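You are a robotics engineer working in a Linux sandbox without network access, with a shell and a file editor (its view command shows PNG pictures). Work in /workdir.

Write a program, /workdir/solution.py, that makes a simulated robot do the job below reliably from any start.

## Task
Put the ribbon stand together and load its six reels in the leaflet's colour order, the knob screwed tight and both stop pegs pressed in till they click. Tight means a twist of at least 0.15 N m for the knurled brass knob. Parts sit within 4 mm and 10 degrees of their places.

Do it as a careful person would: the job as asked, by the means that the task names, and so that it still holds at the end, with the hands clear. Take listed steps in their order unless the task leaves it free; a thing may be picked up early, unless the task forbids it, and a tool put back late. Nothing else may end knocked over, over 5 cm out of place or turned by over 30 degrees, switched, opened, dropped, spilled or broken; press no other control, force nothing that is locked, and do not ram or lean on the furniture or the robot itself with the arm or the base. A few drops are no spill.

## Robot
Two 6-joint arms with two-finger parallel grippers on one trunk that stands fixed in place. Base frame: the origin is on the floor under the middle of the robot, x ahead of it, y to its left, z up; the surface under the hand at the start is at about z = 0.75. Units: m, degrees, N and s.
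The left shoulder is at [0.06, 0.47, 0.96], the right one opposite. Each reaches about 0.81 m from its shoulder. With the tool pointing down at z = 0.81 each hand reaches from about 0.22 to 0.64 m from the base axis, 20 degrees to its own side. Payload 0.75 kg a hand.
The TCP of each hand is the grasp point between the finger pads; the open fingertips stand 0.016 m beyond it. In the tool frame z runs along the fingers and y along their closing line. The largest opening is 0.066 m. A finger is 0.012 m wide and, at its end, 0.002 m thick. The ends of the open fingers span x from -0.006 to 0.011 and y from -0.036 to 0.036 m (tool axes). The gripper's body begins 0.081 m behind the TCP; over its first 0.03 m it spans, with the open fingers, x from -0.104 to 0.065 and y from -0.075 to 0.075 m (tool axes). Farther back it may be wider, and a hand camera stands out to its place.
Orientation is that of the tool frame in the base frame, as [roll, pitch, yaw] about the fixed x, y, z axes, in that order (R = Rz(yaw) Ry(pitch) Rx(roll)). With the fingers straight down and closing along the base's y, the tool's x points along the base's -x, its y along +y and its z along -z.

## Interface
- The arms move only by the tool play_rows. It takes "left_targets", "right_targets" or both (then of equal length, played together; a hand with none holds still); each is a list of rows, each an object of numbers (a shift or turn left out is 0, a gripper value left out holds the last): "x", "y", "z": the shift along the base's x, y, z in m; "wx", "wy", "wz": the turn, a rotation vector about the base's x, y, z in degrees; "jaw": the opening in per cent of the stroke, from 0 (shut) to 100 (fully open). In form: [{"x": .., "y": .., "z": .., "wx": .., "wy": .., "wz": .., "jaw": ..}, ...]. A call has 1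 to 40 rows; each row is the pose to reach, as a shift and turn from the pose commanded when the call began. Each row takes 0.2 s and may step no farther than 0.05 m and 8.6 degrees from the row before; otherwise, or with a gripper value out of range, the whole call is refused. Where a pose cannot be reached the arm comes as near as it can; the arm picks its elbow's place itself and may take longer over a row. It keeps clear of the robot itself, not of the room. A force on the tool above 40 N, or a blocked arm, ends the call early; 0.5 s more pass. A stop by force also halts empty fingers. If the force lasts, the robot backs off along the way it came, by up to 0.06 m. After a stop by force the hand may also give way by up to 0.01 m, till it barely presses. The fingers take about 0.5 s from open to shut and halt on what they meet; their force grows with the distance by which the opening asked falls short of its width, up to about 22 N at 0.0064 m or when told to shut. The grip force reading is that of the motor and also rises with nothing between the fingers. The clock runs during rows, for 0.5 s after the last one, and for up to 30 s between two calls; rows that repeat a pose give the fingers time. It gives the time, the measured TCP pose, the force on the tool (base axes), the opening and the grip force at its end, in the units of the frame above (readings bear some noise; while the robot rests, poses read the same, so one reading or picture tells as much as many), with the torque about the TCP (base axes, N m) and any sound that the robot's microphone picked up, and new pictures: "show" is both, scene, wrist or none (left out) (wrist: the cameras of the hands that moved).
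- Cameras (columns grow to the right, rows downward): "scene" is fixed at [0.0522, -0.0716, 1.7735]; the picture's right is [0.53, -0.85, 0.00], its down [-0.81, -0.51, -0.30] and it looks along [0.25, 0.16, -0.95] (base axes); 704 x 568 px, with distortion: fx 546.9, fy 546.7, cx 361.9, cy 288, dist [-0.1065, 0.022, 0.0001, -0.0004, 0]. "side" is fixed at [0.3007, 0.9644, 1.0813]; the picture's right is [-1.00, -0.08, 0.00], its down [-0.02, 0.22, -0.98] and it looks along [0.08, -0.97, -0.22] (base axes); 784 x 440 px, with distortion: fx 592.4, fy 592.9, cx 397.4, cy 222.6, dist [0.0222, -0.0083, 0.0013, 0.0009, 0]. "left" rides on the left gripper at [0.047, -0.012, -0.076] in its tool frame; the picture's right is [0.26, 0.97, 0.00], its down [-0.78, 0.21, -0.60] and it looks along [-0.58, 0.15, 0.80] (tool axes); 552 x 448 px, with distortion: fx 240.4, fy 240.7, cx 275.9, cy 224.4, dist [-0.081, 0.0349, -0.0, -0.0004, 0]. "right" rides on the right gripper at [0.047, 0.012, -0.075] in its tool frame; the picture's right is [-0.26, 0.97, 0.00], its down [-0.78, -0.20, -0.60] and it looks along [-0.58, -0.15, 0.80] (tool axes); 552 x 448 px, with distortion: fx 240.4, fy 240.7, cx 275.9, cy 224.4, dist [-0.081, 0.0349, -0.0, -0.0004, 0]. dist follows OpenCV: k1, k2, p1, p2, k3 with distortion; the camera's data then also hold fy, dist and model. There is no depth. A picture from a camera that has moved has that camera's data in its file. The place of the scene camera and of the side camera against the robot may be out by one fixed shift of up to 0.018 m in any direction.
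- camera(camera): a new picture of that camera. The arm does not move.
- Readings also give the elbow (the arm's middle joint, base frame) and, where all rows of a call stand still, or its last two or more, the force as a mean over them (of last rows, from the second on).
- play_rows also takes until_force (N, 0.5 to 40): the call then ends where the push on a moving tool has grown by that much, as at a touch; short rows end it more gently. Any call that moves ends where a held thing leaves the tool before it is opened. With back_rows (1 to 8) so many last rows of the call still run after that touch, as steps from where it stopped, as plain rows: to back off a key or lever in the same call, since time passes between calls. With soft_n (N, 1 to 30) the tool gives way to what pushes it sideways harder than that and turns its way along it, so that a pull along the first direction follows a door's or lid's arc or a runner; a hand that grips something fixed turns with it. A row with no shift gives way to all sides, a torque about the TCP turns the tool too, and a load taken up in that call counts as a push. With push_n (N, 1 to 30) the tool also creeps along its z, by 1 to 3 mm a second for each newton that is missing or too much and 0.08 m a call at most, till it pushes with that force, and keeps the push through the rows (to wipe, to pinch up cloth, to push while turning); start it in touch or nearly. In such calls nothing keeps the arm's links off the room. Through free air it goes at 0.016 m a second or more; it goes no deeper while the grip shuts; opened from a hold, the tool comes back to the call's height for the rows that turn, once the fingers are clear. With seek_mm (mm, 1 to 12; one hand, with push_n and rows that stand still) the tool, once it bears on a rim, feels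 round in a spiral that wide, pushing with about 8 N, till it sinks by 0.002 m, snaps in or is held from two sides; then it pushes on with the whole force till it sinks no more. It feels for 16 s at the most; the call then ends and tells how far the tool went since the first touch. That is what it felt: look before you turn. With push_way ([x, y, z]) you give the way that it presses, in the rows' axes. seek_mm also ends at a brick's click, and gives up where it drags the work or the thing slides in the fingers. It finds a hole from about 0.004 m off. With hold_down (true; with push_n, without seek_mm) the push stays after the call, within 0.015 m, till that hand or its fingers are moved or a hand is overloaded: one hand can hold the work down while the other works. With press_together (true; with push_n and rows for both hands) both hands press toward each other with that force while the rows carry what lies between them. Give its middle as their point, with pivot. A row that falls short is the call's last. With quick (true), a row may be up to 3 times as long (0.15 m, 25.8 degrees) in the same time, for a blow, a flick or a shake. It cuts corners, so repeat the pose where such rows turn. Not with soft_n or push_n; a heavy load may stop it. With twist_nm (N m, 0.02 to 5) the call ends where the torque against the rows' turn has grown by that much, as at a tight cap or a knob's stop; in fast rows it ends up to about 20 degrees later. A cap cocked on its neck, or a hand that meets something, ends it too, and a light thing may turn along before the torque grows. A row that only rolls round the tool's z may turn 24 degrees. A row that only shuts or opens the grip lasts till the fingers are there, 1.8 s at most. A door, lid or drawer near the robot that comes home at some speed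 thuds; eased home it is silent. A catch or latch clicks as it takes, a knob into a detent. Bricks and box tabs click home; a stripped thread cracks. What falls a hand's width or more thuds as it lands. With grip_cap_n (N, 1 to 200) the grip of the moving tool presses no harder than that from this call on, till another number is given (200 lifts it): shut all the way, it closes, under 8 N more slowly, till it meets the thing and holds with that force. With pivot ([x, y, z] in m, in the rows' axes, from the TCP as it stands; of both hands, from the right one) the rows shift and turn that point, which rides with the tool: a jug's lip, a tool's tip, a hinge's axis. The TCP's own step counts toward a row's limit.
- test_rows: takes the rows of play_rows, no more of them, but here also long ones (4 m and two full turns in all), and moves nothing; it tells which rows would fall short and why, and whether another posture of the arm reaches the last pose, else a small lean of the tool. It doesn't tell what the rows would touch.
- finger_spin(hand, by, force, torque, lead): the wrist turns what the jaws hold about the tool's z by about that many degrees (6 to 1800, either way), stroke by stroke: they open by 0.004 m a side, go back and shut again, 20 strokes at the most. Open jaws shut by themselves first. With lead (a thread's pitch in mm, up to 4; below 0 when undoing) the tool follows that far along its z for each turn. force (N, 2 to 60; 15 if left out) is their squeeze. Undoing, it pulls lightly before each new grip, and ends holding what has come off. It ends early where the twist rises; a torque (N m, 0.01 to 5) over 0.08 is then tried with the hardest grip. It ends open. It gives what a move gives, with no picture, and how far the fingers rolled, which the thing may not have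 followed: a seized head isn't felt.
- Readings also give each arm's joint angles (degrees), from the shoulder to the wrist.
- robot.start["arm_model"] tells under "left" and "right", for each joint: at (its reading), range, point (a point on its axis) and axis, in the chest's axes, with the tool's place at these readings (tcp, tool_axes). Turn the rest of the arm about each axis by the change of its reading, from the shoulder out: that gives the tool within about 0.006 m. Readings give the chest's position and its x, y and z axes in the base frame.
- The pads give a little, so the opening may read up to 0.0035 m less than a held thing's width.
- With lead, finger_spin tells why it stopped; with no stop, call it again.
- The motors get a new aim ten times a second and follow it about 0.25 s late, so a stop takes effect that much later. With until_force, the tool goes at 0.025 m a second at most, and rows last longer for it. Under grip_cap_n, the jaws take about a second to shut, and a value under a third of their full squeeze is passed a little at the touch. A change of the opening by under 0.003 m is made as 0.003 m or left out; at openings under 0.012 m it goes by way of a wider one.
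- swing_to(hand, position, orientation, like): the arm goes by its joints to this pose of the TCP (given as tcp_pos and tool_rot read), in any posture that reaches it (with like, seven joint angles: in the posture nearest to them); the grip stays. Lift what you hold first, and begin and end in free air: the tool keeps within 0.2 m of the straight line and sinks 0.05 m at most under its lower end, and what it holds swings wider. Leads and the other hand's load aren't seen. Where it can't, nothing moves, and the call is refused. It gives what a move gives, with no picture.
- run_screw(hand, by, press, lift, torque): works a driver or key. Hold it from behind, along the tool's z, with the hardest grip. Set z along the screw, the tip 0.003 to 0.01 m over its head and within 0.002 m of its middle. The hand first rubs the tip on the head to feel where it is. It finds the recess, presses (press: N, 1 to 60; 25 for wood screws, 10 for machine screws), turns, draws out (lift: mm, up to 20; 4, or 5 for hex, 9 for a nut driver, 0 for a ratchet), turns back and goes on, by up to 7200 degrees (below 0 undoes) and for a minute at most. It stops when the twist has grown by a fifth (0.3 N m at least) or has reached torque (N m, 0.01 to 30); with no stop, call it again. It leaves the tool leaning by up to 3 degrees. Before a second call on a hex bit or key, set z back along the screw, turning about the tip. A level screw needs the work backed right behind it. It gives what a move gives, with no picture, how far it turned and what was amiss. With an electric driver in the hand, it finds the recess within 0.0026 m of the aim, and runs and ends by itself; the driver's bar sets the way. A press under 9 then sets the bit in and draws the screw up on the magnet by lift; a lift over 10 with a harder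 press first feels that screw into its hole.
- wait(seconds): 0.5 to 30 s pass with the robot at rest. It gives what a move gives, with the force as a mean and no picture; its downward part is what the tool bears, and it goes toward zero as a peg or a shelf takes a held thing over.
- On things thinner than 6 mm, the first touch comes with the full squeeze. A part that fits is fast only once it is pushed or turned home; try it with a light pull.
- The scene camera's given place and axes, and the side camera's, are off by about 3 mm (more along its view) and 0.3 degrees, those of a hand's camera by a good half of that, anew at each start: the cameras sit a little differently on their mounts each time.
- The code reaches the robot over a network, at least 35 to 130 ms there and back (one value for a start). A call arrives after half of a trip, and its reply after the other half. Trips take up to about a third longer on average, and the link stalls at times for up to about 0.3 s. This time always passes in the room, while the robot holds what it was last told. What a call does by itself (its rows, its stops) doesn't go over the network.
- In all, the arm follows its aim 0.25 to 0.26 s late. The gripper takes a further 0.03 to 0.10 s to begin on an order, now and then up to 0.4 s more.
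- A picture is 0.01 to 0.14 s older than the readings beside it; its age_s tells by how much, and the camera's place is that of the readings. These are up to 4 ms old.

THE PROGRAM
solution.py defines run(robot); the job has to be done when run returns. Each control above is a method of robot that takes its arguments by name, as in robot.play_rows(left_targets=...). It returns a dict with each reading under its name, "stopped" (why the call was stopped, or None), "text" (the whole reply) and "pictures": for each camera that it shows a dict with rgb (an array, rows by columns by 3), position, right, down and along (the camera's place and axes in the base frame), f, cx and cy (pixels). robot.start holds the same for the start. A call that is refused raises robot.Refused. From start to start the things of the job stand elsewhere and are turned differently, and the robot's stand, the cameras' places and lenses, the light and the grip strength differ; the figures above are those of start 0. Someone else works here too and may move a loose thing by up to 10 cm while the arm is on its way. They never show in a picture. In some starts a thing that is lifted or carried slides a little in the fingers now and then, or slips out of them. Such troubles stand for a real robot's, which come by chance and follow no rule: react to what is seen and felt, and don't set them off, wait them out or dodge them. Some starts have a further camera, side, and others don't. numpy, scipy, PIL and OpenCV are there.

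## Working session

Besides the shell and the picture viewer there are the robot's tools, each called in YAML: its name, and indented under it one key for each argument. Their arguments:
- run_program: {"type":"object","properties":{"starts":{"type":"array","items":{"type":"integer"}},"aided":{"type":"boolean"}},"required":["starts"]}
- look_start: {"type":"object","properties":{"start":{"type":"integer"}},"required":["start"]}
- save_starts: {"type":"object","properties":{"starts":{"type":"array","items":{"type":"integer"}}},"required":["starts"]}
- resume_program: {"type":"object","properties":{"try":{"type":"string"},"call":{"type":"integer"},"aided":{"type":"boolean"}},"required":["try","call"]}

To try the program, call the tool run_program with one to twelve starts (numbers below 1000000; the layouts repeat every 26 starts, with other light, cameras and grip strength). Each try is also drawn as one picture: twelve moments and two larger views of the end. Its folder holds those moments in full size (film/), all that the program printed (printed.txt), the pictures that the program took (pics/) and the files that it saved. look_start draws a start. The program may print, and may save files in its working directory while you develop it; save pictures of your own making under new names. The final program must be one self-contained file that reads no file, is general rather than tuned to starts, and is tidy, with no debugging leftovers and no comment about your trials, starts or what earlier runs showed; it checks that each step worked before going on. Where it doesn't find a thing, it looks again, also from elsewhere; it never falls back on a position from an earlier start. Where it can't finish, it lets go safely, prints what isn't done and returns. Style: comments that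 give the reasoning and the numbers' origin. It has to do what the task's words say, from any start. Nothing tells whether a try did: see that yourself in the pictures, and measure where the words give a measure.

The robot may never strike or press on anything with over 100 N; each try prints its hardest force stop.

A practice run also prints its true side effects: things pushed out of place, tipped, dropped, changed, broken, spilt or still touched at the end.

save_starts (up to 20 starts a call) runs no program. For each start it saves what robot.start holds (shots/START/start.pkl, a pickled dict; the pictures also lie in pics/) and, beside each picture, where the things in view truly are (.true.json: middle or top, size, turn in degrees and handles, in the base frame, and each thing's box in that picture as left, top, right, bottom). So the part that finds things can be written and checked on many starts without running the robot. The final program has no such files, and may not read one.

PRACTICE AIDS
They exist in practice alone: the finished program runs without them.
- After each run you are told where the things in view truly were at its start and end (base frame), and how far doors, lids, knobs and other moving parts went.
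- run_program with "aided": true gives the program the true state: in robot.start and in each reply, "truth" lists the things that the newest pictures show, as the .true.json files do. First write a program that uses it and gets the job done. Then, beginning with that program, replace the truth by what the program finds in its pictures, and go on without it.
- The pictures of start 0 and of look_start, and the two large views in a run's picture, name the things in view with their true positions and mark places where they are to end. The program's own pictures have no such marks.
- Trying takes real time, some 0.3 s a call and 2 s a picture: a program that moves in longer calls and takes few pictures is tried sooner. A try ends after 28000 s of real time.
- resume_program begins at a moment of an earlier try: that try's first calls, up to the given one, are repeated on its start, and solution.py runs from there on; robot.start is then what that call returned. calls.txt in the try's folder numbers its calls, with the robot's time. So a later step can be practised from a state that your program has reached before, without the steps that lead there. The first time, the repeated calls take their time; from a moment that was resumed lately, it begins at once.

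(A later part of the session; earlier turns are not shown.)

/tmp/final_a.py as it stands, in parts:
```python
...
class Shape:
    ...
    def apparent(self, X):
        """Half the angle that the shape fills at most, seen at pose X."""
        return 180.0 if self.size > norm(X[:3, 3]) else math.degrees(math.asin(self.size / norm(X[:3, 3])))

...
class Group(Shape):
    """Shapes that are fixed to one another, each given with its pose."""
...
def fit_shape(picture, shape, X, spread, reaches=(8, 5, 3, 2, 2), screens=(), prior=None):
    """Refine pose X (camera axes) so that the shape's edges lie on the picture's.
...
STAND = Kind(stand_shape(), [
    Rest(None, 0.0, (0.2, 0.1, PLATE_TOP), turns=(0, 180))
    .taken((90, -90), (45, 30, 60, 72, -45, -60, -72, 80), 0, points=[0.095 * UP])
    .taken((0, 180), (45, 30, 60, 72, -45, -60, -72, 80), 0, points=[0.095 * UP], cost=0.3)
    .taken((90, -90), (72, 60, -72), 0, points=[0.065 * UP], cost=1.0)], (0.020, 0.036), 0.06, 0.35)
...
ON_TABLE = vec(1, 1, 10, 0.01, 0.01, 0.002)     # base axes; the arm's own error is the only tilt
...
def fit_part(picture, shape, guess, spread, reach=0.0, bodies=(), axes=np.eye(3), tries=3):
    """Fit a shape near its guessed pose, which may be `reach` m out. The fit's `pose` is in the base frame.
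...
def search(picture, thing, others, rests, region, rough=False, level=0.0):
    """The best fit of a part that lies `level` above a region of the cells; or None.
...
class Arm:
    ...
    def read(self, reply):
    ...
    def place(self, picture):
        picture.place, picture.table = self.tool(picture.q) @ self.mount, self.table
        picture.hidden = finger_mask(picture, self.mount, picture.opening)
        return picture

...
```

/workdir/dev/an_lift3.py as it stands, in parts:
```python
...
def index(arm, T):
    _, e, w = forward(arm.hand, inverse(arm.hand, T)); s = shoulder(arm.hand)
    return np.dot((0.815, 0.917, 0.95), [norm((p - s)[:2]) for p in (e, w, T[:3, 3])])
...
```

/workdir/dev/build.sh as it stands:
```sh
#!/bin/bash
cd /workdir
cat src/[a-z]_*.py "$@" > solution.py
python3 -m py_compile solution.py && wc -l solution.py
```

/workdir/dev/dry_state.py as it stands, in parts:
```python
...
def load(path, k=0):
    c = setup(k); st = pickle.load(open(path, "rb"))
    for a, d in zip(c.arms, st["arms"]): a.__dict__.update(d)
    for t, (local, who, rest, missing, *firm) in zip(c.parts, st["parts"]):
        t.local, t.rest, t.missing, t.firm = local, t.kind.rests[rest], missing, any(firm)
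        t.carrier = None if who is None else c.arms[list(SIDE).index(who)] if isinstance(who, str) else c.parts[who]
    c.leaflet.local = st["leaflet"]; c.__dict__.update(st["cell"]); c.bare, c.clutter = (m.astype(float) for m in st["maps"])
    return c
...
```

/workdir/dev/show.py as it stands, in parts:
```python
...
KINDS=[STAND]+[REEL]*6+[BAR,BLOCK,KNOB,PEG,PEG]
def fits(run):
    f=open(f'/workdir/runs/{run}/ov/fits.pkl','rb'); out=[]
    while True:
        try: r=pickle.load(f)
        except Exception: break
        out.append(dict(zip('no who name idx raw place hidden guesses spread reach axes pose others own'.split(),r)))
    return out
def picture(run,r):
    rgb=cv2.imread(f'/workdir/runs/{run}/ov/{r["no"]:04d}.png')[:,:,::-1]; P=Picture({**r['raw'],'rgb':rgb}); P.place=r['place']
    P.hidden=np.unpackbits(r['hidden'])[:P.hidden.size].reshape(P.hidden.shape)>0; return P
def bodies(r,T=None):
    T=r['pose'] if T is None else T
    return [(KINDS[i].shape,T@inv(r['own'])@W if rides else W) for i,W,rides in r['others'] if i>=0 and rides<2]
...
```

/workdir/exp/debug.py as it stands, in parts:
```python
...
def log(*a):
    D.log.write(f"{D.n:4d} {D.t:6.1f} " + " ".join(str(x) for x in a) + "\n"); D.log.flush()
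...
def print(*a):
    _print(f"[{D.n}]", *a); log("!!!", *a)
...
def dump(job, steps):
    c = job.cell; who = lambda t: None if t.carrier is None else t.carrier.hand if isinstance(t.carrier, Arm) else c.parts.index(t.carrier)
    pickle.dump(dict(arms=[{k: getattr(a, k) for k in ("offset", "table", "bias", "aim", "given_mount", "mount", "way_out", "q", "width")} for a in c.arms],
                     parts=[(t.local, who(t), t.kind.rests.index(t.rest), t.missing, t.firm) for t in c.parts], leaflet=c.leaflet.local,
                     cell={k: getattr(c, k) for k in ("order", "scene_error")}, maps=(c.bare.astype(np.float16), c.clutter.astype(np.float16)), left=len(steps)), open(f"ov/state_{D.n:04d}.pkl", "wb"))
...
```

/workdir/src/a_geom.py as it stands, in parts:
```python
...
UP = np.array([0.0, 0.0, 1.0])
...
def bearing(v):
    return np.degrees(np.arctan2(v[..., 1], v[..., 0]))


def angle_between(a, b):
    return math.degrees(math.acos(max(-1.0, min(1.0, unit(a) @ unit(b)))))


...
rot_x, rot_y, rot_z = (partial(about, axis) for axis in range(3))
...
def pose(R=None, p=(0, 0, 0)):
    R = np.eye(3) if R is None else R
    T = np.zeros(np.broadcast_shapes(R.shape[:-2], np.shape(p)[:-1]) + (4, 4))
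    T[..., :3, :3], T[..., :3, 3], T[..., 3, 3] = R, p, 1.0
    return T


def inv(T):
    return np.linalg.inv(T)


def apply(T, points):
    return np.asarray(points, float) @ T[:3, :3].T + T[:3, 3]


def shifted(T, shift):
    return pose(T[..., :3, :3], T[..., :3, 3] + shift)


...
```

View /workdir/v/a.png

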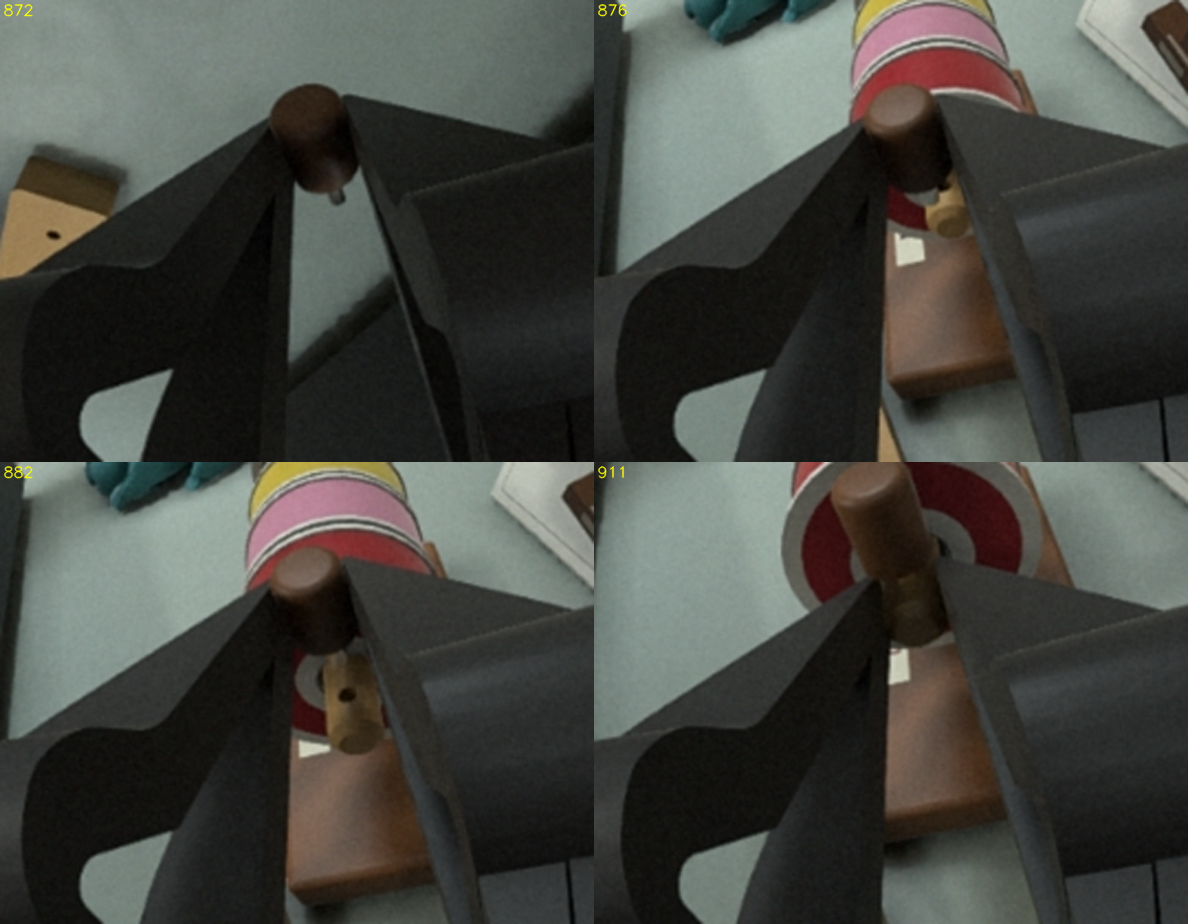

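```bash
cd /workdir; cat dev/peglog.sh; python3 - <<'EOF'
import glob,re
rows=[]
for f in sorted(glob.glob('/workdir/runs/04[2-9]_*/log.txt')+glob.glob('/workdir/runs/05[0-5]_*/log.txt')):
    on=False; seq=[]; 
    for l in open(f):
        if '=== STEP' in l:
            if seq: rows.append((f.split('/')[3],seq))
            on='peg' in l; seq=[]
        if not on: continue
        m=re.search(r'pressed (\d+) \[([^\]]*)\].* w ([\d.]+)',l)
        if m: seq.append(f"{m.group(1)}:{float(m.group(2).split()[2]):.1f}")
        if 'felt' in l: seq.append('|')
        if ' home ' in l: seq.append('T' if 'True' in l else 'F')
        if '!!!' in l and 'peg' in l: seq.append('!'+l.split('peg:')[-1].strip()[:30])
        m=re.search(r'fit start_peg .* share ([\d.]+) n \d+ off \[([^\]]*)\]',l)
        if m: seq.append(f"<s{m.group(1)} {m.group(2).split()[2]}>")
    if seq: rows.append((f.split('/')[3],seq))
rows=[r for r in rows if 'T' in r[1] or 'F' in r[1]]
print(len(rows),'first-phase clicks',sum('F' not in r[1] for r in rows))
for r,s in rows:
    if 'F' in s: print(r[:3]+r[9:],' '.join(s).replace('| | ','|')[:330])
import collections
print(collections.Counter(s[s.index('T')-1].split(':')[0] for r,s in rows if 'F' not in s))
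EOF
dev/build.sh exp/debug.py
```

```text
#!/bin/bash
for d in "$@"; do echo "== $d"; awk '/STEP .* stop peg/{f=1} f' /workdir/runs/${d/_/_start}/log.txt | grep -E "felt|pressed|home|!!!|PICK|>>|start_peg|END" | sed -E 's/ [zx]\[[^]]*\]//g; s/\[[-0-9. ]* [5-7]\.[0-9]? *\] y[-0-9]* t(8|9)[0-9]//; s/; the commanded pose is now the measured one//; s/ +/ /g; s/\[ /[/g; s/ \]/]/g; s/stop peg/peg/g; s/np.float64//g' | awk '{$2=""; print}' | cut -c1-170; done
97 first-phase clicks 77
04883 |8:-7.4 8:-11.1 8:-11.3 11:-11.4 14:-11.5 17:-11.5 20:-18.3 F <s0.89 4.8> | 8:17.8 11:17.5 14:17.5 17:17.5 20:17.4 23:17.3 26:17.2 F !the stop peg does not click
04883 | 8:17.5 8:17.5 11:17.4 14:17.5 17:17.4 20:17.4 23:17.3 26:17.2 F !the stop peg does not click
04883 | 8:17.6 11:17.6 14:17.5 17:17.4 20:17.3 23:17.2 26:17.1 F !the stop peg does not click
04883 | 8:17.8 11:17.7 14:17.6 17:17.5 20:17.5 23:17.3 26:17.3 F !the stop peg does not click
04883 | 8:17.9 11:17.8 14:17.7 17:17.6 20:17.6 23:17.4 26:17.3 F !the stop peg does not click
04883 | 8:17.8 11:17.7 14:17.5 17:17.4 20:17.5 23:17.2 26:8.8 F !the stop peg does not click
04883 | 8:17.5 11:17.4 14:17.3 17:17.2 20:17.1 23:17.0 26:17.0 F !the stop peg does not click
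055238 |8:-8.0 8:-10.3 8:-10.8 11:-10.9 14:-10.9 17:-11.2 20:-11.2 F <s0.85 1.> | 8:16.6 11:16.4 14:16.4 17:16.3 20:16.3 23:16.3 26:16.3 F !the stop peg does not click
055238 | 8:16.4 11:16.4 14:16.3 17:16.0 20:15.9 23:15.9 26:15.8 F !the stop peg does not click
055238 | 8:16.3 11:16.2 14:16.2 17:16.1 20:16.1 23:16.1 26:15.8 F !the stop peg does not click
055238 | 8:16.5 11:16.3 14:16.3 17:16.2 20:16.3 23:16.0 26:15.8 F !the stop peg does not click
055238 | 8:16.6 11:16.6 14:16.6 17:16.2 20:16.1 23:16.1 26:16.0 F !the stop peg does not click
055238 | 8:16.1 11:16.0 14:16.0 17:15.8 20:16.1 23:15.9 26:15.7 F !the stop peg does not click !973 1488.7 !!! gave up at: fir !974 1493.3 !!! Not done: first
055253 |8:-7.7 8:-9.4 8:-10.6 8:-10.6 11:-10.8 14:-11.0 17:-11.5 20:-11.7 F <s0.99 1.3> | 8:16.1 11:16.0 14:15.9 17:15.8 20:15.7 23:15.6 26:15.5 F !the stop peg does not click
055253 | 8:16.1 11:15.9 14:15.8 17:15.7 20:15.6 23:15.5 26:15.3 F !the stop peg does not click
055253 | 8:16.1 11:16.0 14:15.7 17:15.7 20:15.6 23:15.5 26:15.4 F !the stop peg does not click
055253 | 8:16.7 11:16.6 14:16.3 17:16.3 20:16.2 23:16.0 26:15.9 F !the stop peg does not click
055253 | 8:15.3 11:15.2 14:15.2 17:15.2 20:15.0 23:14.8 26:14.7 F !the stop peg does not click
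055253 | 8:16.3 11:15.9 14:15.8 17:15.6 20:15.6 23:15.5 26:15.4 F !the stop peg does not click
055253 | 8:15.7 11:15.5 14:15.3 17:15.2 20:15.1 23:14.9 26:14.9 F !the stop peg does not click !916 1269.5 !!! gave up at: fir !917 1274.0 !!! Not done: first
Counter({'14': 49, '11': 25, '8': 1, '20': 1, '17': 1})
2868 solution.py
```

run_program:
  starts: [300,309]
  aided: true

```text
start 300: the program ran to its end; ended at 1170 s after 1043 calls; force stops 0; side effects: none; picture: runs/057_start300/film.png
truly, at the start (base frame, m): ribbon stand base middle [0.413, 0.027, 0.82], turned -88.0 degrees; cross bar middle [0.23, 0.034, 0.758], turned -104.0 degrees; purple ribbon reel middle [0.305, 0.281, 0.762], turned 25.0 degrees; blue ribbon reel middle [0.445, 0.207, 0.762], turned -152.0 degrees; green ribbon reel middle [0.23, -0.153, 0.762], turned -104.0 degrees; yellow ribbon reel middle [0.466, 0.378, 0.762], turned 157.0 degrees; pink ribbon reel middle [0.367, -0.175, 0.762], turned -165.0 degrees; red ribbon reel middle [0.347, -0.263, 0.762], turned -92.0 degrees; knurled brass knob middle [0.253, 0.41, 0.758], turned 137.0 degrees; stop peg middle [0.293, -0.182, 0.756], turned 142.0 degrees; stop peg middle [0.436, -0.111, 0.756], turned -9.0 degrees; peg block middle [0.3, -0.025, 0.758], turned -90.0 degrees; ribbon stand leaflet middle [0.616, -0.042, 0.883], turned -96.0 degrees; spacer strip middle [0.32, -0.4, 0.754], turned -88.0 degrees
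truly, at the end (base frame, m): ribbon stand base middle [0.394, 0.059, 0.82], turned -88.0 degrees; cross bar middle [0.513, 0.273, 0.758], turned -14.0 degrees; purple ribbon reel middle [0.305, 0.281, 0.762], turned 25.0 degrees; blue ribbon reel middle [0.445, 0.207, 0.762], turned -152.0 degrees; green ribbon reel middle [0.23, -0.153, 0.762], turned -104.0 degrees; yellow ribbon reel middle [0.466, 0.378, 0.762], turned 157.0 degrees; pink ribbon reel middle [0.367, -0.175, 0.762], turned -165.0 degrees; red ribbon reel middle [0.347, -0.263, 0.762], turned -92.0 degrees; knurled brass knob middle [0.253, 0.41, 0.758], turned 137.0 degrees; stop peg middle [0.293, -0.182, 0.756], turned 142.0 degrees; stop peg middle [0.436, -0.111, 0.756], turned -9.0 degrees; teal t-shirt middle [0.363, 0.502, 0.772], its own corners (two of the hem, then the upper outer ends) [[0.311, 0.495, 0.755], [0.33, 0.503, 0.752], [0.4, 0.445, 0.751], [0.278, 0.58, 0.751]], the middle of its top edge [0.41, 0.546, 0.752], 23% lying open; spacer strip middle [0.32, -0.559, 0.754], turned -92.0 degrees; spacer strip middle [0.32, -0.506, 0.754], turned -89.0 degrees; album back board middle [0.32, -0.7, 0.788], turned -90.0 degrees; white album page middle [0.495, -0.545, 0.77], turned -92.0 degrees
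[219] cross bar: the cross bar does not go on
[263] cross bar: the cross bar does not meet the stand
[434] cross bar: the cross bar does not go on
[595] cross bar: the cross bar does not go on
[734] cross bar: the cross bar does not go on
[886] cross bar: the cross bar does not go on
[1032] cross bar: the cross bar does not go on
[1034] gave up at: cross bar
[1042] Not done: cross bar, knob, green reel, yellow reel, blue reel, pink reel, purple reel, red reel, first stop peg, second stop peg, checking the reels' places
calls 1042 t 1170 cpu 68

start 309: the program ran to its end; ended at 1194 s after 760 calls; force stops 0; side effects: none; picture: runs/057_start309/film.png
truly, at the start (base frame, m): ribbon stand base middle [0.425, 0.09, 0.82], turned -91.0 degrees; cross bar middle [0.216, 0.118, 0.758], turned -101.0 degrees; purple ribbon reel middle [0.301, 0.185, 0.762], turned -126.0 degrees; blue ribbon reel middle [0.336, 0.401, 0.762], turned 145.0 degrees; green ribbon reel middle [0.488, -0.069, 0.762], turned -148.0 degrees; yellow ribbon reel middle [0.313, 0.294, 0.762], turned 117.0 degrees; pink ribbon reel middle [0.265, -0.122, 0.762], turned 19.0 degrees; red ribbon reel middle [0.447, -0.177, 0.762], turned -9.0 degrees; knurled brass knob middle [0.406, -0.067, 0.758], turned 24.0 degrees; stop peg middle [0.284, -0.056, 0.756], turned 158.0 degrees; stop peg middle [0.207, -0.198, 0.756], turned -86.0 degrees; peg block middle [0.3, 0.025, 0.758], turned -90.0 degrees; ribbon stand leaflet middle [0.65, 0.112, 0.883], turned -89.0 degrees; spacer strip middle [0.32, -0.35, 0.754], turned -88.0 degrees; spacer strip middle [0.32, -0.403, 0.754], turned -91.0 degrees; purple album page middle [0.495, -0.34, 0.77], turned -89.0 degrees
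truly, at the end (base frame, m): ribbon stand base middle [0.429, 0.185, 0.82], turned -93.0 degrees; cross bar middle [0.429, 0.186, 0.873], turned 87.0 degrees; purple ribbon reel middle [0.432, 0.266, 0.872], turned -3.0 degrees; blue ribbon reel middle [0.431, 0.24, 0.872], turned 177.0 degrees; green ribbon reel middle [0.43, 0.213, 0.872], turned -3.0 degrees; yellow ribbon reel middle [0.427, 0.157, 0.872], turned 177.0 degrees; pink ribbon reel middle [0.426, 0.131, 0.872], turned 177.0 degrees; red ribbon reel middle [0.425, 0.104, 0.872], turned 178.0 degrees; knurled brass knob middle [0.429, 0.185, 0.889], turned -108.0 degrees; stop peg middle [0.433, 0.289, 0.881], turned 87.0 degrees; stop peg middle [0.424, 0.082, 0.881], turned -81.0 degrees; teal t-shirt middle [0.363, 0.552, 0.772], its own corners (two of the hem, then the upper outer ends) [[0.311, 0.545, 0.755], [0.33, 0.553, 0.752], [0.4, 0.495, 0.751], [0.278, 0.63, 0.751]], the middle of its top edge [0.41, 0.596, 0.752], 23% lying open; album back board middle [0.32, -0.65, 0.788], turned -90.0 degrees; spacer strip middle [0.32, -0.509, 0.754], turned -92.0 degrees; spacer strip middle [0.32, -0.456, 0.754], turned -89.0 degrees; white album page middle [0.495, -0.495, 0.77], turned -92.0 degrees
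[747] slide blue reel -2.6 [-80.3 -51.9 -27.6  28.8  54.6  81.4]
[759] Done: the stand is together, loaded and pegged.
calls 759 t 1193 cpu 78
```

```bash
cd /workdir; grep -v "travel\|settle\|jaw\|find\|pressed" runs/057_start300/log.txt | sed -E 's/ +/ /g' | cut -c1-230 | head -75
```

```text
 3 8.8 survey ['stand off 25', 'purple reel off 25', 'blue reel off 26', 'green reel off 24', 'yellow reel off 27', 'pink reel off 25', 'red reel off 25', 'cross bar off 25', 'knob off 26', 'stop peg off 26', 'stop peg off 22']
 28 65.9 survey []
 28 65.9 survey []
 28 65.9 calibrated [array([-0.4, 0.3, -0.6, -0.1, 0.6, 5.7]), array([-1.6, -0.3, -0.7, 4.1, 1.4, -0.8])] [array([1.1, 2.7, 0.2]), array([-1.8, 0.8, -1.7])] ['purple', 'blue', 'green', 'yellow', 'pink', 'red']
 28 65.9 === STEP cross bar cpu 38
 30 100.3 survey []
 30 100.3 SLIDE left tilt 30 cost 0.0 at [416.5 28.2 749.7] final False steps 3 to [401.5 58.2 750. ] -88 from -88
 33 114.5 fit watch stand pic 33 share 0.75 n 303 off [ 2.1 0.6 -0.9] [0. 1.2 0.6]
 39 119.6 fit watch stand pic 39 share 0.74 n 256 off [-2.1 0.1 0.1] [ 0.2 0.4 -0.9]
 48 131.7 slid [399.9 60. 750. ] -88
 51 137.3 survey []
 51 137.3 PICK cross bar left tilt 18 cost 0.7 at [232.8 35.3 757.7] final False
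 54 146.0 fit watch cross bar pic 54 share 0.97 n 194 off [-0.1 -3.2 -1.5] [-1.2 0.4 0.2]
 54 146.0 rest 0 TRUE [ 19.3 -164.8 8. ] y-16 t0
 58 149.3 fit watch cross bar pic 58 share 0.99 n 196 off [0.1 0.5 0.7] [-0.9 0.1 -0.1]
 64 156.2 fit measure_hold cross bar pic 64 share 0.97 n 155 off [ 0.9 -0.6 3.5] [ 3.2 13.8 0. ]
 64 156.2 held cross bar 0.0196 [ 0.3 0.2 -2.4] [13.9 -0.3 -3. ]
 64 156.2 PUT cross bar [265. 100. 758.] -105
 66 158.3 fit measure_hold cross bar pic 66 share 0.98 n 157 off [-0.1 -0.1 -0.1] [ 0.4 1.4 -0. ]
 74 172.7 survey []
 74 172.7 PICK cross bar left tilt 0 cost 0.0 at [264.7 99.4 758. ] final True
 77 179.4 fit watch cross bar pic 77 share 0.99 n 208 off [ 0.3 -0.1 -1.7] [-1. 0.6 0. ]
 77 179.4 rest 0 TRUE [ -45.6 -130.5 8. ] y-17 t0
 81 182.8 fit watch cross bar pic 81 share 0.98 n 213 off [0.1 0.1 0.8] [-0.8 0.3 0.1]
 87 189.7 fit measure_hold cross bar pic 87 share 0.97 n 177 off [ 0.1 -0.3 0.8] [-0.3 0.3 -0.2]
 87 189.7 held cross bar 0.0196 [ 0.1 0.2 -1. ] [ 0.2 -0.5 0.2]
 89 193.5 fit measure_hold cross bar pic 89 share 0.93 n 168 off [-0. 0.3 0.5] [ 0.2 -0.1 -0. ]
 89 193.5 fit watch stand pic 89 share 0.92 n 208 off [-2.7 -0.1 -1.1] [-0.3 3. -0.2]
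 89 193.5 sight cross bar [ 0.4 -4.1 179.9] z[ 0.3 -0.3 57.3] x[57.3 0.4 -0.3] TRUE [ 1.1 3. 178. ] y1 t1
 91 195.6 fit measure_hold cross bar pic 91 share 0.94 n 171 off [ 0.1 -0.4 -0.7] [-0.2 0.3 -0. ]
 91 195.6 fit watch stand pic 91 share 0.71 n 142 off [-8.1 -0.5 -0.9] [-0.2 2.8 -0.1]
 91 195.6 sight cross bar [ 0.5 23.2 160.8] z[-0. 0.5 57.3] x[57.3 0.1 0. ] TRUE [ 1. 30. 159.] y0 t0
 93 197.7 fit measure_hold cross bar pic 93 share 0.91 n 162 off [-0.1 0.4 0.7] [ 0.3 -0.6 -0. ]
 93 197.7 fit watch stand pic 93 share 0.83 n 197 off [-5.7 -1. 0.9] [-0.6 0.7 0.2]
 93 197.7 sight cross bar [ -0. -18.1 161.5] z[ 0.1 -0.5 57.3] x[57.3 -0.2 -0.1] TRUE [ -0.6 -16. 159. ] y0 t0
 108 210.1 felt True [ 0.5 -7.2 2.8] F [ 9.6 -12.4 1.7] 
 116 216.9 felt True [ 0.8 0.3 -0.4] F [ 10.2 -13.2 1.5] 
 127 226.1 felt True [ 1.9 0.3 -0.1] F [ 10.7 -12.8 1.9] 
 142 238.8 felt True [-1.3 0.5 -0.5] F [ 10.3 -12.3 2.3] 
 149 244.8 felt True [ 0.1 1.7 -0.4] F [ 9.7 -12.8 1.4] 
 158 252.3 felt True [ 0.9 -1.2 0. ] F [ 11.8 -12.8 2.3] 
 165 258.6 felt True [ 3.5 0.6 -0.1] F [ 10.6 -12.9 2.7] 
 179 270.2 felt True [-2.6 -0.1 -0.5] F [ 9. -12.1 3.1] 
 188 278.0 felt True [ 1.7 1.7 -0.4] F [ 10.4 -12.7 2.1] 
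 204 291.2 felt True [-0.9 -1.1 -0.2] F [ 9.7 -11.9 3.5] 
 211 297.2 felt True [ 1.7 -1.8 -0.3] F [ 11.2 -13.6 1.4] 
 218 303.2 felt True [-0.7 2.1 -0.5] F [ 11.2 -12.6 1.5] 
 219 304.0 !!! cross bar: the cross bar does not go on
 221 306.4 === STEP cross bar cpu 51
 224 314.4 survey []
 224 314.4 PUT cross bar [515. 275. 758.] -15
 227 321.5 fit measure_hold cross bar pic 227 share 0.96 n 175 off [ 0.3 -0. 0.3] [-0.5 -0.8 -0. ]
 234 334.0 survey []
 234 334.0 PICK cross bar left tilt 0 cost 0.0 at [516.3 274. 758. ] final True
 236 338.8 fit watch cross bar pic 236 share 0.99 n 209 off [-0.5 0.2 -2. ] [-0.8 -0.8 0. ]
 236 338.8 rest 0 TRUE [-207.7 126.3 8. ] y73 t0
 240 342.3 fit watch cross bar pic 240 share 0.99 n 214 off [-0.4 0. 0.6] [-0.6 -0.7 0. ]
 246 349.1 fit measure_hold cross bar pic 246 share 0.95 n 176 off [ 1. 0.3 -1.1] [-0.1 -1.1 -0.5]
 246 349.1 held cross bar 0.0196 [-0.1 0.5 1.2] [-0.2 -1. 0.5]
 249 355.8 fit measure_hold cross bar pic 249 share 0.92 n 168 off [-0.4 1.3 2.5] [0.9 0.1 0.1]
 249 355.8 fit watch stand pic 249 share 0.94 n 208 off [-4.3 -0.8 0.8] [-0.3 3. 0. ]
 249 355.8 sight cross bar [ -1.9 -3.7 179.7] z[ 0.9 -0. 57.3] x[57.3 -0.1 -0.9] TRUE [ -0.9 4. 178. ] y0 t1
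 251 357.5 fit measure_hold cross bar pic 251 share 0.94 n 173 off [ 0. -0.3 -0.5] [-0.2 0.2 0. ]
 251 357.5 fit watch stand pic 251 share 0.69 n 140 off [-7.2 -0.5 -0.7] [-0.2 2.8 -0. ]
 251 357.5 sight cross bar [ 1.2 21.9 160.6] z[-0.2 0.2 57.3] x[57.3 -0.1 0.2] TRUE [ 2. 28.9 158. ] y0 t0
 253 359.6 fit measure_hold cross bar pic 253 share 0.92 n 164 off [-0. 0.3 0.6] [ 0.2 -0.4 -0. ]
 253 359.6 fit watch stand pic 253 share 0.77 n 190 off [-6.6 -1.3 1.1] [-0.4 2.2 0. ]
 253 359.6 sight cross bar [ -0.5 -20.9 161.3] z[-0.1 -0.4 57.3] x[57.3 -0.2 0.1] TRUE [ 0.5 -15. 159. ] y0 t0
 263 367.7 felt False [-1. -6.6 -5.4] F [ 11.7 -14. -0.1] 
 263 367.7 !!! cross bar: the cross bar does not meet the stand
 265 370.2 === STEP cross bar cpu 53
 268 377.8 survey []
 268 377.8 PUT cross bar [515. 275. 758.] -15
 271 385.1 fit measure_hold cross bar pic 271 share 0.94 n 174 off [ 1.5 -0. -2.6] [-0.5 -0.9 -0. ]
 278 397.2 survey []
```

```bash
cd /workdir/dev; python3 show.py 2.2 2 "(140,60,440,330)" 057_300:39,89,91,93
```

```text
(no output)
```

View /workdir/v/a.png

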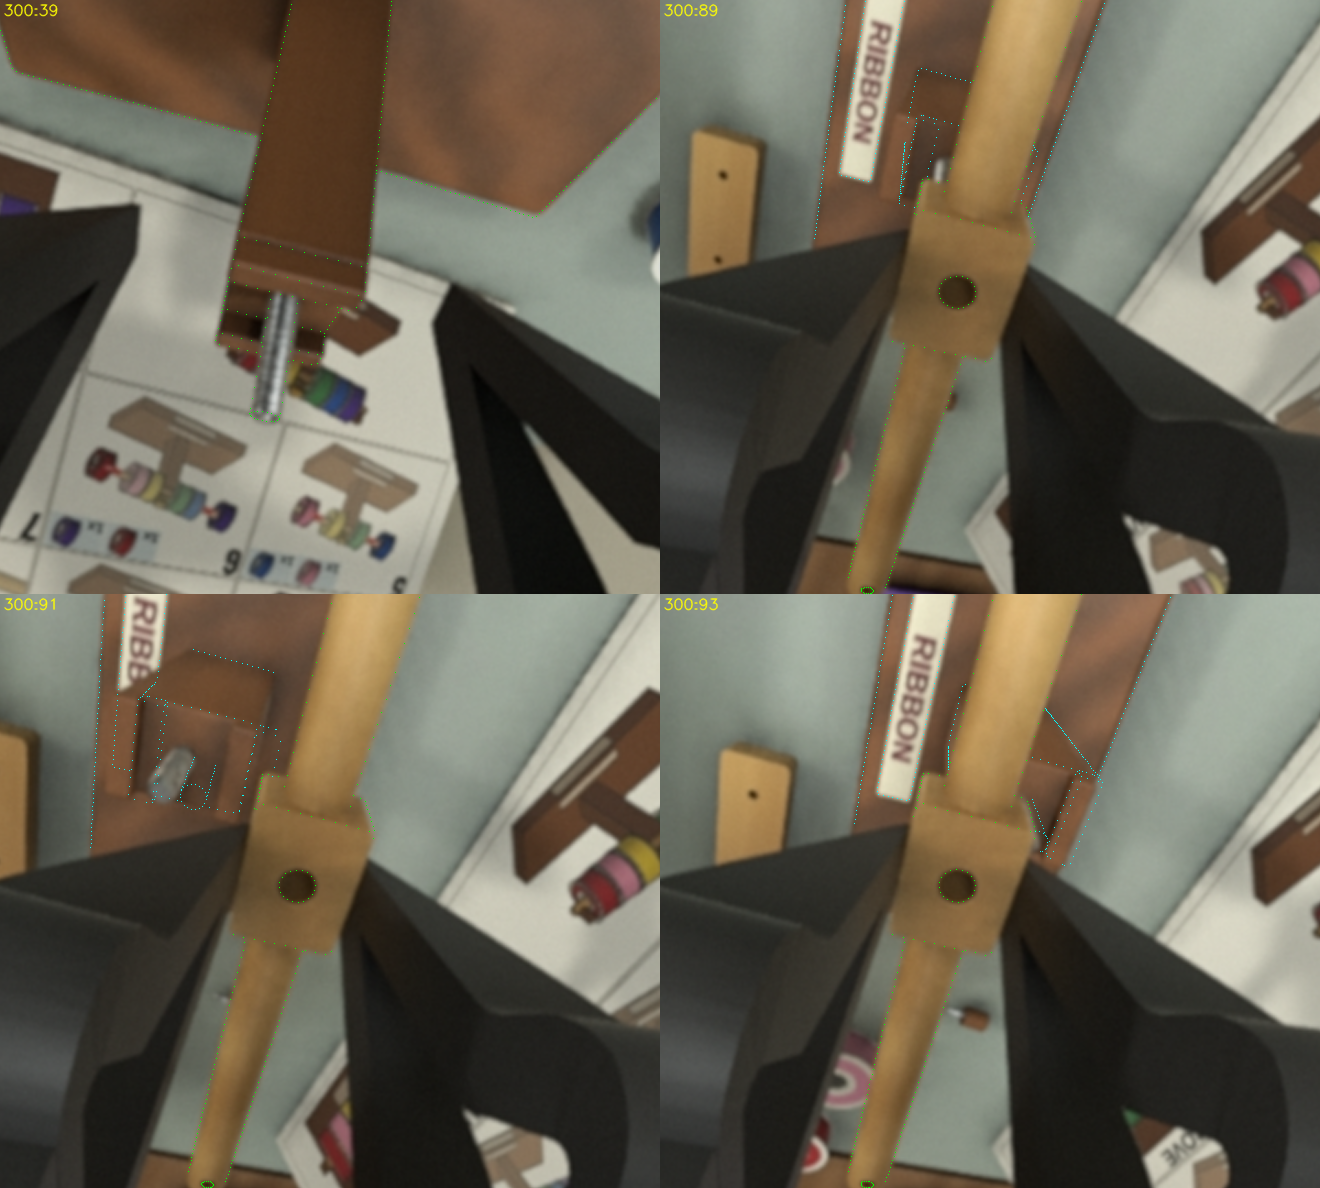

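```bash
cd /workdir/dev; cat > t_tilt.py <<'EOF'
import os; os.chdir('/workdir/dev'); import sys,re; sys.path.insert(0,'.')
from show import *
np.set_printoptions(precision=1,suppress=True,linewidth=200)
def gather():
    cases=[]
    for f in sorted(sum([glob.glob(f'/workdir/runs/{r}_start*/log.txt') for r in ('042','043','045','053','055','057')],[])):
        run=f.split('/')[3]; F=None
        for l in open(f):
            m=re.search(r'sight (cross bar|knob|\w+ reel|stop peg) ',l)
            if m and 'TRUE [' in l:
                name=m.group(1); no=int(l.split()[0]); v=[np.array(x.split(),float) for x in re.findall(r'\[([^\]]*)\]',l)]
                t=[x for x in v[3:] if x[2]>100 and (name!='stop peg' or x[2]>138)]
                if not t: continue
                F=F or fits(run); rs={r['name']:r for r in F if r['no']==no and r['who'] in('watch','measure_hold')}
                if 'stand' in rs and name in rs:
                    rs['stand'].pop('_',None); cases.append((run,no,name,rs['stand'],rs[name]['pose'],(t[0]+(0,0,5.2*(name=='stop peg')))/1000))
    return cases
if not os.path.exists('/tmp/cases.pkl'): pickle.dump(gather(),open('/tmp/cases.pkl','wb'))
cases=pickle.load(open('/tmp/cases.pkl','rb'))
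def setup_fit(r,G):
    firm=[(KINDS[i].shape,inv(r['own'])@W) for i,W,rides in r['others'] if rides==2]
    S=Group([(STAND.shape,np.eye(4))]+firm) if firm else STAND.shape
    return S,bodies(r,G)
def tilt(T): return angle_between(T[:3,2],UP)
def err(S,P,t): return (apply(inv(S),P[:3,3])-t)*1000
if __name__=='__main__':
    import collections
    by=collections.defaultdict(list)
    for run,no,name,r,P,t in cases: by[name.split()[-1]].append((*err(r['pose'],P,t),tilt(r['pose']),r['reach'],run,no))
    for k,v in by.items():
        E=np.array([x[:4] for x in v]); print(k,len(v),'med',np.median(E,0),'sd',E.std(0),'tilt pct',np.percentile(E[:,3],(50,90,99,100)))
        print('   big',[(x[5][:3]+x[5][9:],x[6],np.round(x[:4],1).tolist()) for x in v if abs(x[1])>3.5][:30])
EOF
time python3 t_tilt.py
```

```text
bar 207 med [-0.4 -0.3  2.4  0.4] sd [1.  2.5 1.4 0.7] tilt pct [0.4 1.1 3.  3. ]
   big [('055249', 138, [0.9, -8.9, 1.7, 2.4]), ('055249', 140, [1.6, -7.8, -0.2, 2.7]), ('055249', 142, [-0.5, -7.4, -1.6, 2.3]), ('055249', 188, [-0.8, -8.1, 0.8, 2.2]), ('057300', 89, [-0.6, -9.2, 1.6, 3.0]), ('057300', 91, [-0.5, -7.8, 3.0, 2.8]), ('057300', 249, [-0.9, -9.7, 1.5, 3.0]), ('057300', 251, [-0.8, -8.0, 3.7, 2.8]), ('057300', 253, [-1.0, -6.7, 1.5, 2.2]), ('057300', 293, [-0.4, -8.9, 2.3, 2.9]), ('057300', 295, [-0.7, -7.7, 3.0, 2.8]), ('057300', 464, [-0.5, -8.7, 1.9, 3.0]), ('057300', 466, [-0.5, -7.2, 3.7, 2.8]), ('057300', 625, [-0.3, -9.5, 1.5, 3.0]), ('057300', 627, [-0.9, -7.7, 3.1, 2.9]), ('057300', 764, [-0.3, -9.5, 2.1, 3.0]), ('057300', 766, [-0.6, -7.7, 3.8, 2.8]), ('057300', 916, [-0.7, -9.6, 1.2, 3.0]), ('057300', 918, [-0.7, -7.7, 3.7, 2.8])]
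knob 129 med [ 0.   0.  -0.1  0.3] sd [0.6 0.8 0.6 0.2] tilt pct [0.3 0.7 0.9 1.2]
   big []
reel 793 med [0.1 0.1 0.9 0.4] sd [1.1 1.  0.7 0.3] tilt pct [0.4 0.8 1.3 2. ]
   big []
peg 160 med [-0.3  0.1  1.   0.3] sd [1.5 0.8 1.3 0.2] tilt pct [0.3 0.6 1.2 1.9]
   big []
real	0m1.782s
user	0m1.448s
sys	0m0.227s
```

```bash
cd /workdir/dev; cat > t_tilt2.py <<'EOF'
s=open('/workdir/dev/t_tilt.py').read(); exec(s[:s.rindex("if __name__")])
def parts(P,shape,guess,spread,bodies):
    X=inv(P.place)@guess; share=(guess[:3,:3].T@np.eye(3))**2
    spread=np.sqrt(np.concatenate([share@spread[:3]**2,share@spread[3:]**2]))
    screens=[(o,inv(P.place)@T) for o,T in bodies]; screens=[(o,Y) for o,Y in screens if angle_between(X[:3,3],Y[:3,3])<shape.apparent(X)+o.apparent(Y)+3]
    return X,spread,screens
def old(k):
    return lambda P,S,G,reach,bod: fit_part(P,S,G,ON_TABLE*(k,k,1,1,1,1),reach,bod)
def two(k):
    def v(P,S,G,reach,bod):
        f=fit_part(P,S,G,ON_TABLE*(k,k,1,1,1,1),reach,bod)
        X,sp,sc=parts(P,S,G,ON_TABLE,bod); g=fit_shape(P,S,f.X,sp,(3,2,2),sc,X); g.pose=P.place@g.X; return g
    return v
V=dict(old=old(1),k2=old(.2),two1=two(.1),two2=two(.2),two05=two(.05))
sel=sys.argv[2].split(',') if len(sys.argv)>2 else V
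kinds=sys.argv[1].split(',')
C=[c for c in cases if c[2].split()[-1] in kinds]; C=C[::max(1,len(C)//200)]
pics=[picture(c[0],c[3]) for c in C]
for name in sel:
  v=V[name]
  for off in (None,0.0,0.004,-0.004):
    E=[]
    for (run,no,nm,r,Pp,t),P in zip(C,pics):
        G=r['guesses'][0]
        if off is not None:   # a guess made from the truth, shifted across
            e=err(r['pose'],Pp,t)/1000; Rz=rot_z(bearing(r['pose'][:3,0])); pv=t
            G=pose(Rz,Pp[:3,3]-Rz@(t+(0,0,e[2]))); G=shifted(G,off*G[:3,1])
        S,bod=setup_fit(r,G); f=v(P,S,G,r['reach'],bod); E.append((*err(f.pose,Pp,t),tilt(f.pose),f.share))
    E=np.array(E); print(name,off,len(E),'med',np.median(E,0).round(2).tolist(),'sd',E.std(0).round(2).tolist(),'big',(np.abs(E[:,:2]).max(1)>3.2).sum(),flush=True)
EOF
time python3 t_tilt2.py bar
```

```text
old None 207 med [-0.45, -0.28, 2.4, 0.36, 0.89] sd [1.05, 2.47, 1.35, 0.73, 0.08] big 22
old 0.0 207 med [-0.55, -0.14, 2.48, 0.32, 0.9] sd [1.1, 0.68, 1.53, 0.23, 0.07] big 0
old 0.004 207 med [-0.35, -0.63, 1.95, 0.44, 0.87] sd [1.16, 3.12, 1.59, 0.99, 0.08] big 42
old -0.004 207 med [-0.58, 0.21, 2.41, 0.37, 0.86] sd [1.07, 1.29, 2.18, 0.47, 0.1] big 6
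k2 None 207 med [-0.47, -0.28, 2.41, 0.24, 0.9] sd [1.01, 0.85, 1.41, 0.18, 0.09] big 1
k2 0.0 207 med [-0.58, -0.2, 2.46, 0.23, 0.9] sd [1.03, 0.64, 1.31, 0.17, 0.07] big 0
k2 0.004 207 med [-0.4, -0.32, 2.54, 0.22, 0.88] sd [1.12, 0.67, 1.42, 0.15, 0.08] big 1
k2 -0.004 207 med [-0.59, -0.06, 2.27, 0.23, 0.89] sd [1.01, 0.61, 1.46, 0.18, 0.08] big 0
two1 None 207 med [-0.52, -0.2, 2.45, 0.32, 0.9] sd [1.07, 0.68, 1.41, 0.2, 0.08] big 0
two1 0.0 207 med [-0.55, -0.18, 2.46, 0.31, 0.89] sd [1.08, 0.69, 1.5, 0.2, 0.08] big 0
two1 0.004 207 med [-0.53, -0.21, 2.5, 0.32, 0.89] sd [1.15, 0.7, 1.54, 0.21, 0.08] big 1
two1 -0.004 207 med [-0.56, -0.16, 2.43, 0.32, 0.89] sd [1.07, 0.74, 1.57, 0.24, 0.08] big 0
two2 None 207 med [-0.45, -0.25, 2.42, 0.34, 0.89] sd [1.07, 0.89, 1.49, 0.24, 0.08] big 2
two2 0.0 207 med [-0.57, -0.15, 2.45, 0.32, 0.89] sd [1.09, 0.68, 1.53, 0.22, 0.08] big 0
two2 0.004 207 med [-0.49, -0.24, 2.51, 0.32, 0.88] sd [1.15, 0.72, 1.57, 0.21, 0.08] big 1
two2 -0.004 207 med [-0.54, -0.12, 2.41, 0.32, 0.89] sd [1.06, 0.7, 1.64, 0.23, 0.08] big 0
two05 None 207 med [-0.49, -0.21, 2.42, 0.31, 0.89] sd [1.07, 0.71, 1.42, 0.19, 0.08] big 1
two05 0.0 207 med [-0.56, -0.2, 2.45, 0.31, 0.89] sd [1.08, 0.69, 1.5, 0.2, 0.08] big 0
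two05 0.004 207 med [-0.55, -0.25, 2.51, 0.32, 0.89] sd [1.14, 0.7, 1.53, 0.2, 0.08] big 1
two05 -0.004 207 med [-0.55, -0.19, 2.43, 0.31, 0.89] sd [1.08, 0.74, 1.5, 0.24, 0.08] big 0
real	3m49.570s
user	3m47.046s
sys	0m2.262s
```

```bash
cd /workdir/dev; python3 - <<'EOF'
s=open('t_tilt2.py').read()
s=s.replace("V=dict(","def twoF(P,S,G,reach,bod):\n    f=fit_part(P,S,G,ON_TABLE*(.1,.1,1,1,1,1),reach,bod); return fit_part(P,S,f.pose,ON_TABLE,0.0,bod)\nV=dict(twoF=twoF,")
s=s.replace("for off in (None,0.0,0.004,-0.004):","for off in (None,0.004,-0.004):").replace("len(C)//200","len(C)//130")
open('t_tilt2.py','w').write(s)
EOF
(python3 t_tilt2.py bar twoF; python3 t_tilt2.py knob old,twoF,two1;  python3 t_tilt2.py peg old,twoF) > /tmp/o1.txt 2>&1 & python3 t_tilt2.py reel old,twoF,two1 > /tmp/o2.txt 2>&1; wait; cat /tmp/o1.txt /tmp/o2.txt
```

```text
Shell command timed out.
Tool interaction exceeded 880.0 seconds.
```

```bash

```

```text
(no output)
```

```bash
cat /tmp/o1.txt /tmp/o2.txt; ps aux | grep t_tilt | head; free -g
```

```text
agent    14370  0.0  0.0   4320  2692 ?        S    20:05   0:00 grep t_tilt
               total        used        free      shared  buff/cache   available
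Mem:               3           0           3           0           0           3
Swap:              0           0           0
```

```bash
cd /workdir/dev; python3 - <<'EOF'
s=open('t_tilt2.py').read()
a=s.index("pics=[")
s=s[:a]+'''import collections
R=collections.defaultdict(list)
for run,no,nm,r,Pp,t in C:
  P=picture(run,r)
  for name in sel:
    for off in (None,0.004,-0.004):
        G=r['guesses'][0]
        if off is not None:
            e=err(r['pose'],Pp,t)/1000; Rz=rot_z(bearing(r['pose'][:3,0]))
            G=pose(Rz,Pp[:3,3]-Rz@(t+(0,0,e[2]))); G=shifted(G,off*G[:3,1])
        S,bod=setup_fit(r,G); f=V[name](P,S,G,r['reach'],bod); R[name,off].append((*err(f.pose,Pp,t),tilt(f.pose),f.share))
for (name,off),E in R.items():
    E=np.array(E); print(kinds,name,off,len(E),'med',np.median(E,0).round(2).tolist(),'sd',E.std(0).round(2).tolist(),'big',(np.abs(E[:,:2]).max(1)>3.2).sum(),flush=True)
'''
open('t_tilt2.py','w').write(s)
EOF
export OMP_NUM_THREADS=1 OPENBLAS_NUM_THREADS=1
(timeout 170 python3 t_tilt2.py bar twoF; timeout 200 python3 t_tilt2.py knob old,twoF;  timeout 190 python3 t_tilt2.py peg old,twoF) > /tmp/o1.txt 2>&1 & timeout 550 python3 t_tilt2.py reel old,twoF > /tmp/o2.txt 2>&1; wait; cat /tmp/o1.txt /tmp/o2.txt
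```

```text
['bar'] twoF None 207 med [-0.56, -0.16, 2.48, 0.34, 0.9] sd [1.11, 0.68, 1.55, 0.23, 0.08] big 0
['bar'] twoF 0.004 207 med [-0.52, -0.16, 2.54, 0.34, 0.89] sd [1.21, 0.68, 1.63, 0.23, 0.08] big 2
['bar'] twoF -0.004 207 med [-0.56, -0.13, 2.49, 0.34, 0.89] sd [1.1, 0.69, 1.74, 0.22, 0.08] big 0
['knob'] old None 129 med [0.04, 0.05, -0.12, 0.35, 0.74] sd [0.59, 0.83, 0.63, 0.21, 0.1] big 0
['knob'] old 0.004 129 med [-0.32, -2.16, 0.01, 0.83, 0.75] sd [0.63, 2.28, 0.65, 0.74, 0.1] big 39
['knob'] old -0.004 129 med [0.32, 0.56, -0.11, 0.42, 0.71] sd [0.82, 1.58, 0.67, 0.55, 0.09] big 12
['knob'] twoF None 129 med [0.03, -0.01, -0.13, 0.34, 0.73] sd [0.59, 0.88, 0.63, 0.17, 0.1] big 0
['knob'] twoF 0.004 129 med [0.01, -0.49, -0.05, 0.4, 0.74] sd [0.59, 1.24, 0.61, 0.25, 0.08] big 3
['knob'] twoF -0.004 129 med [0.04, -0.08, -0.14, 0.35, 0.7] sd [0.61, 1.11, 0.63, 0.28, 0.11] big 2
['reel'] old None 133 med [-0.3, 0.0, 1.0, 0.39, 0.82] sd [1.13, 0.87, 0.69, 0.2, 0.07] big 2
['reel'] old 0.004 133 med [-0.4, -0.91, 0.85, 0.57, 0.8] sd [1.03, 1.71, 0.8, 0.67, 0.18] big 28
['reel'] old -0.004 133 med [-0.22, 0.4, 0.92, 0.45, 0.8] sd [0.95, 1.54, 0.85, 0.6, 0.15] big 18
['reel'] twoF None 133 med [-0.31, -0.01, 1.04, 0.39, 0.82] sd [1.05, 0.88, 0.68, 0.19, 0.07] big 1
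['reel'] twoF 0.004 133 med [-0.43, -0.33, 0.91, 0.45, 0.81] sd [1.11, 1.36, 0.72, 0.47, 0.13] big 12
['reel'] twoF -0.004 133 med [-0.29, 0.15, 0.98, 0.4, 0.81] sd [0.98, 1.31, 0.73, 0.39, 0.12] big 9
```

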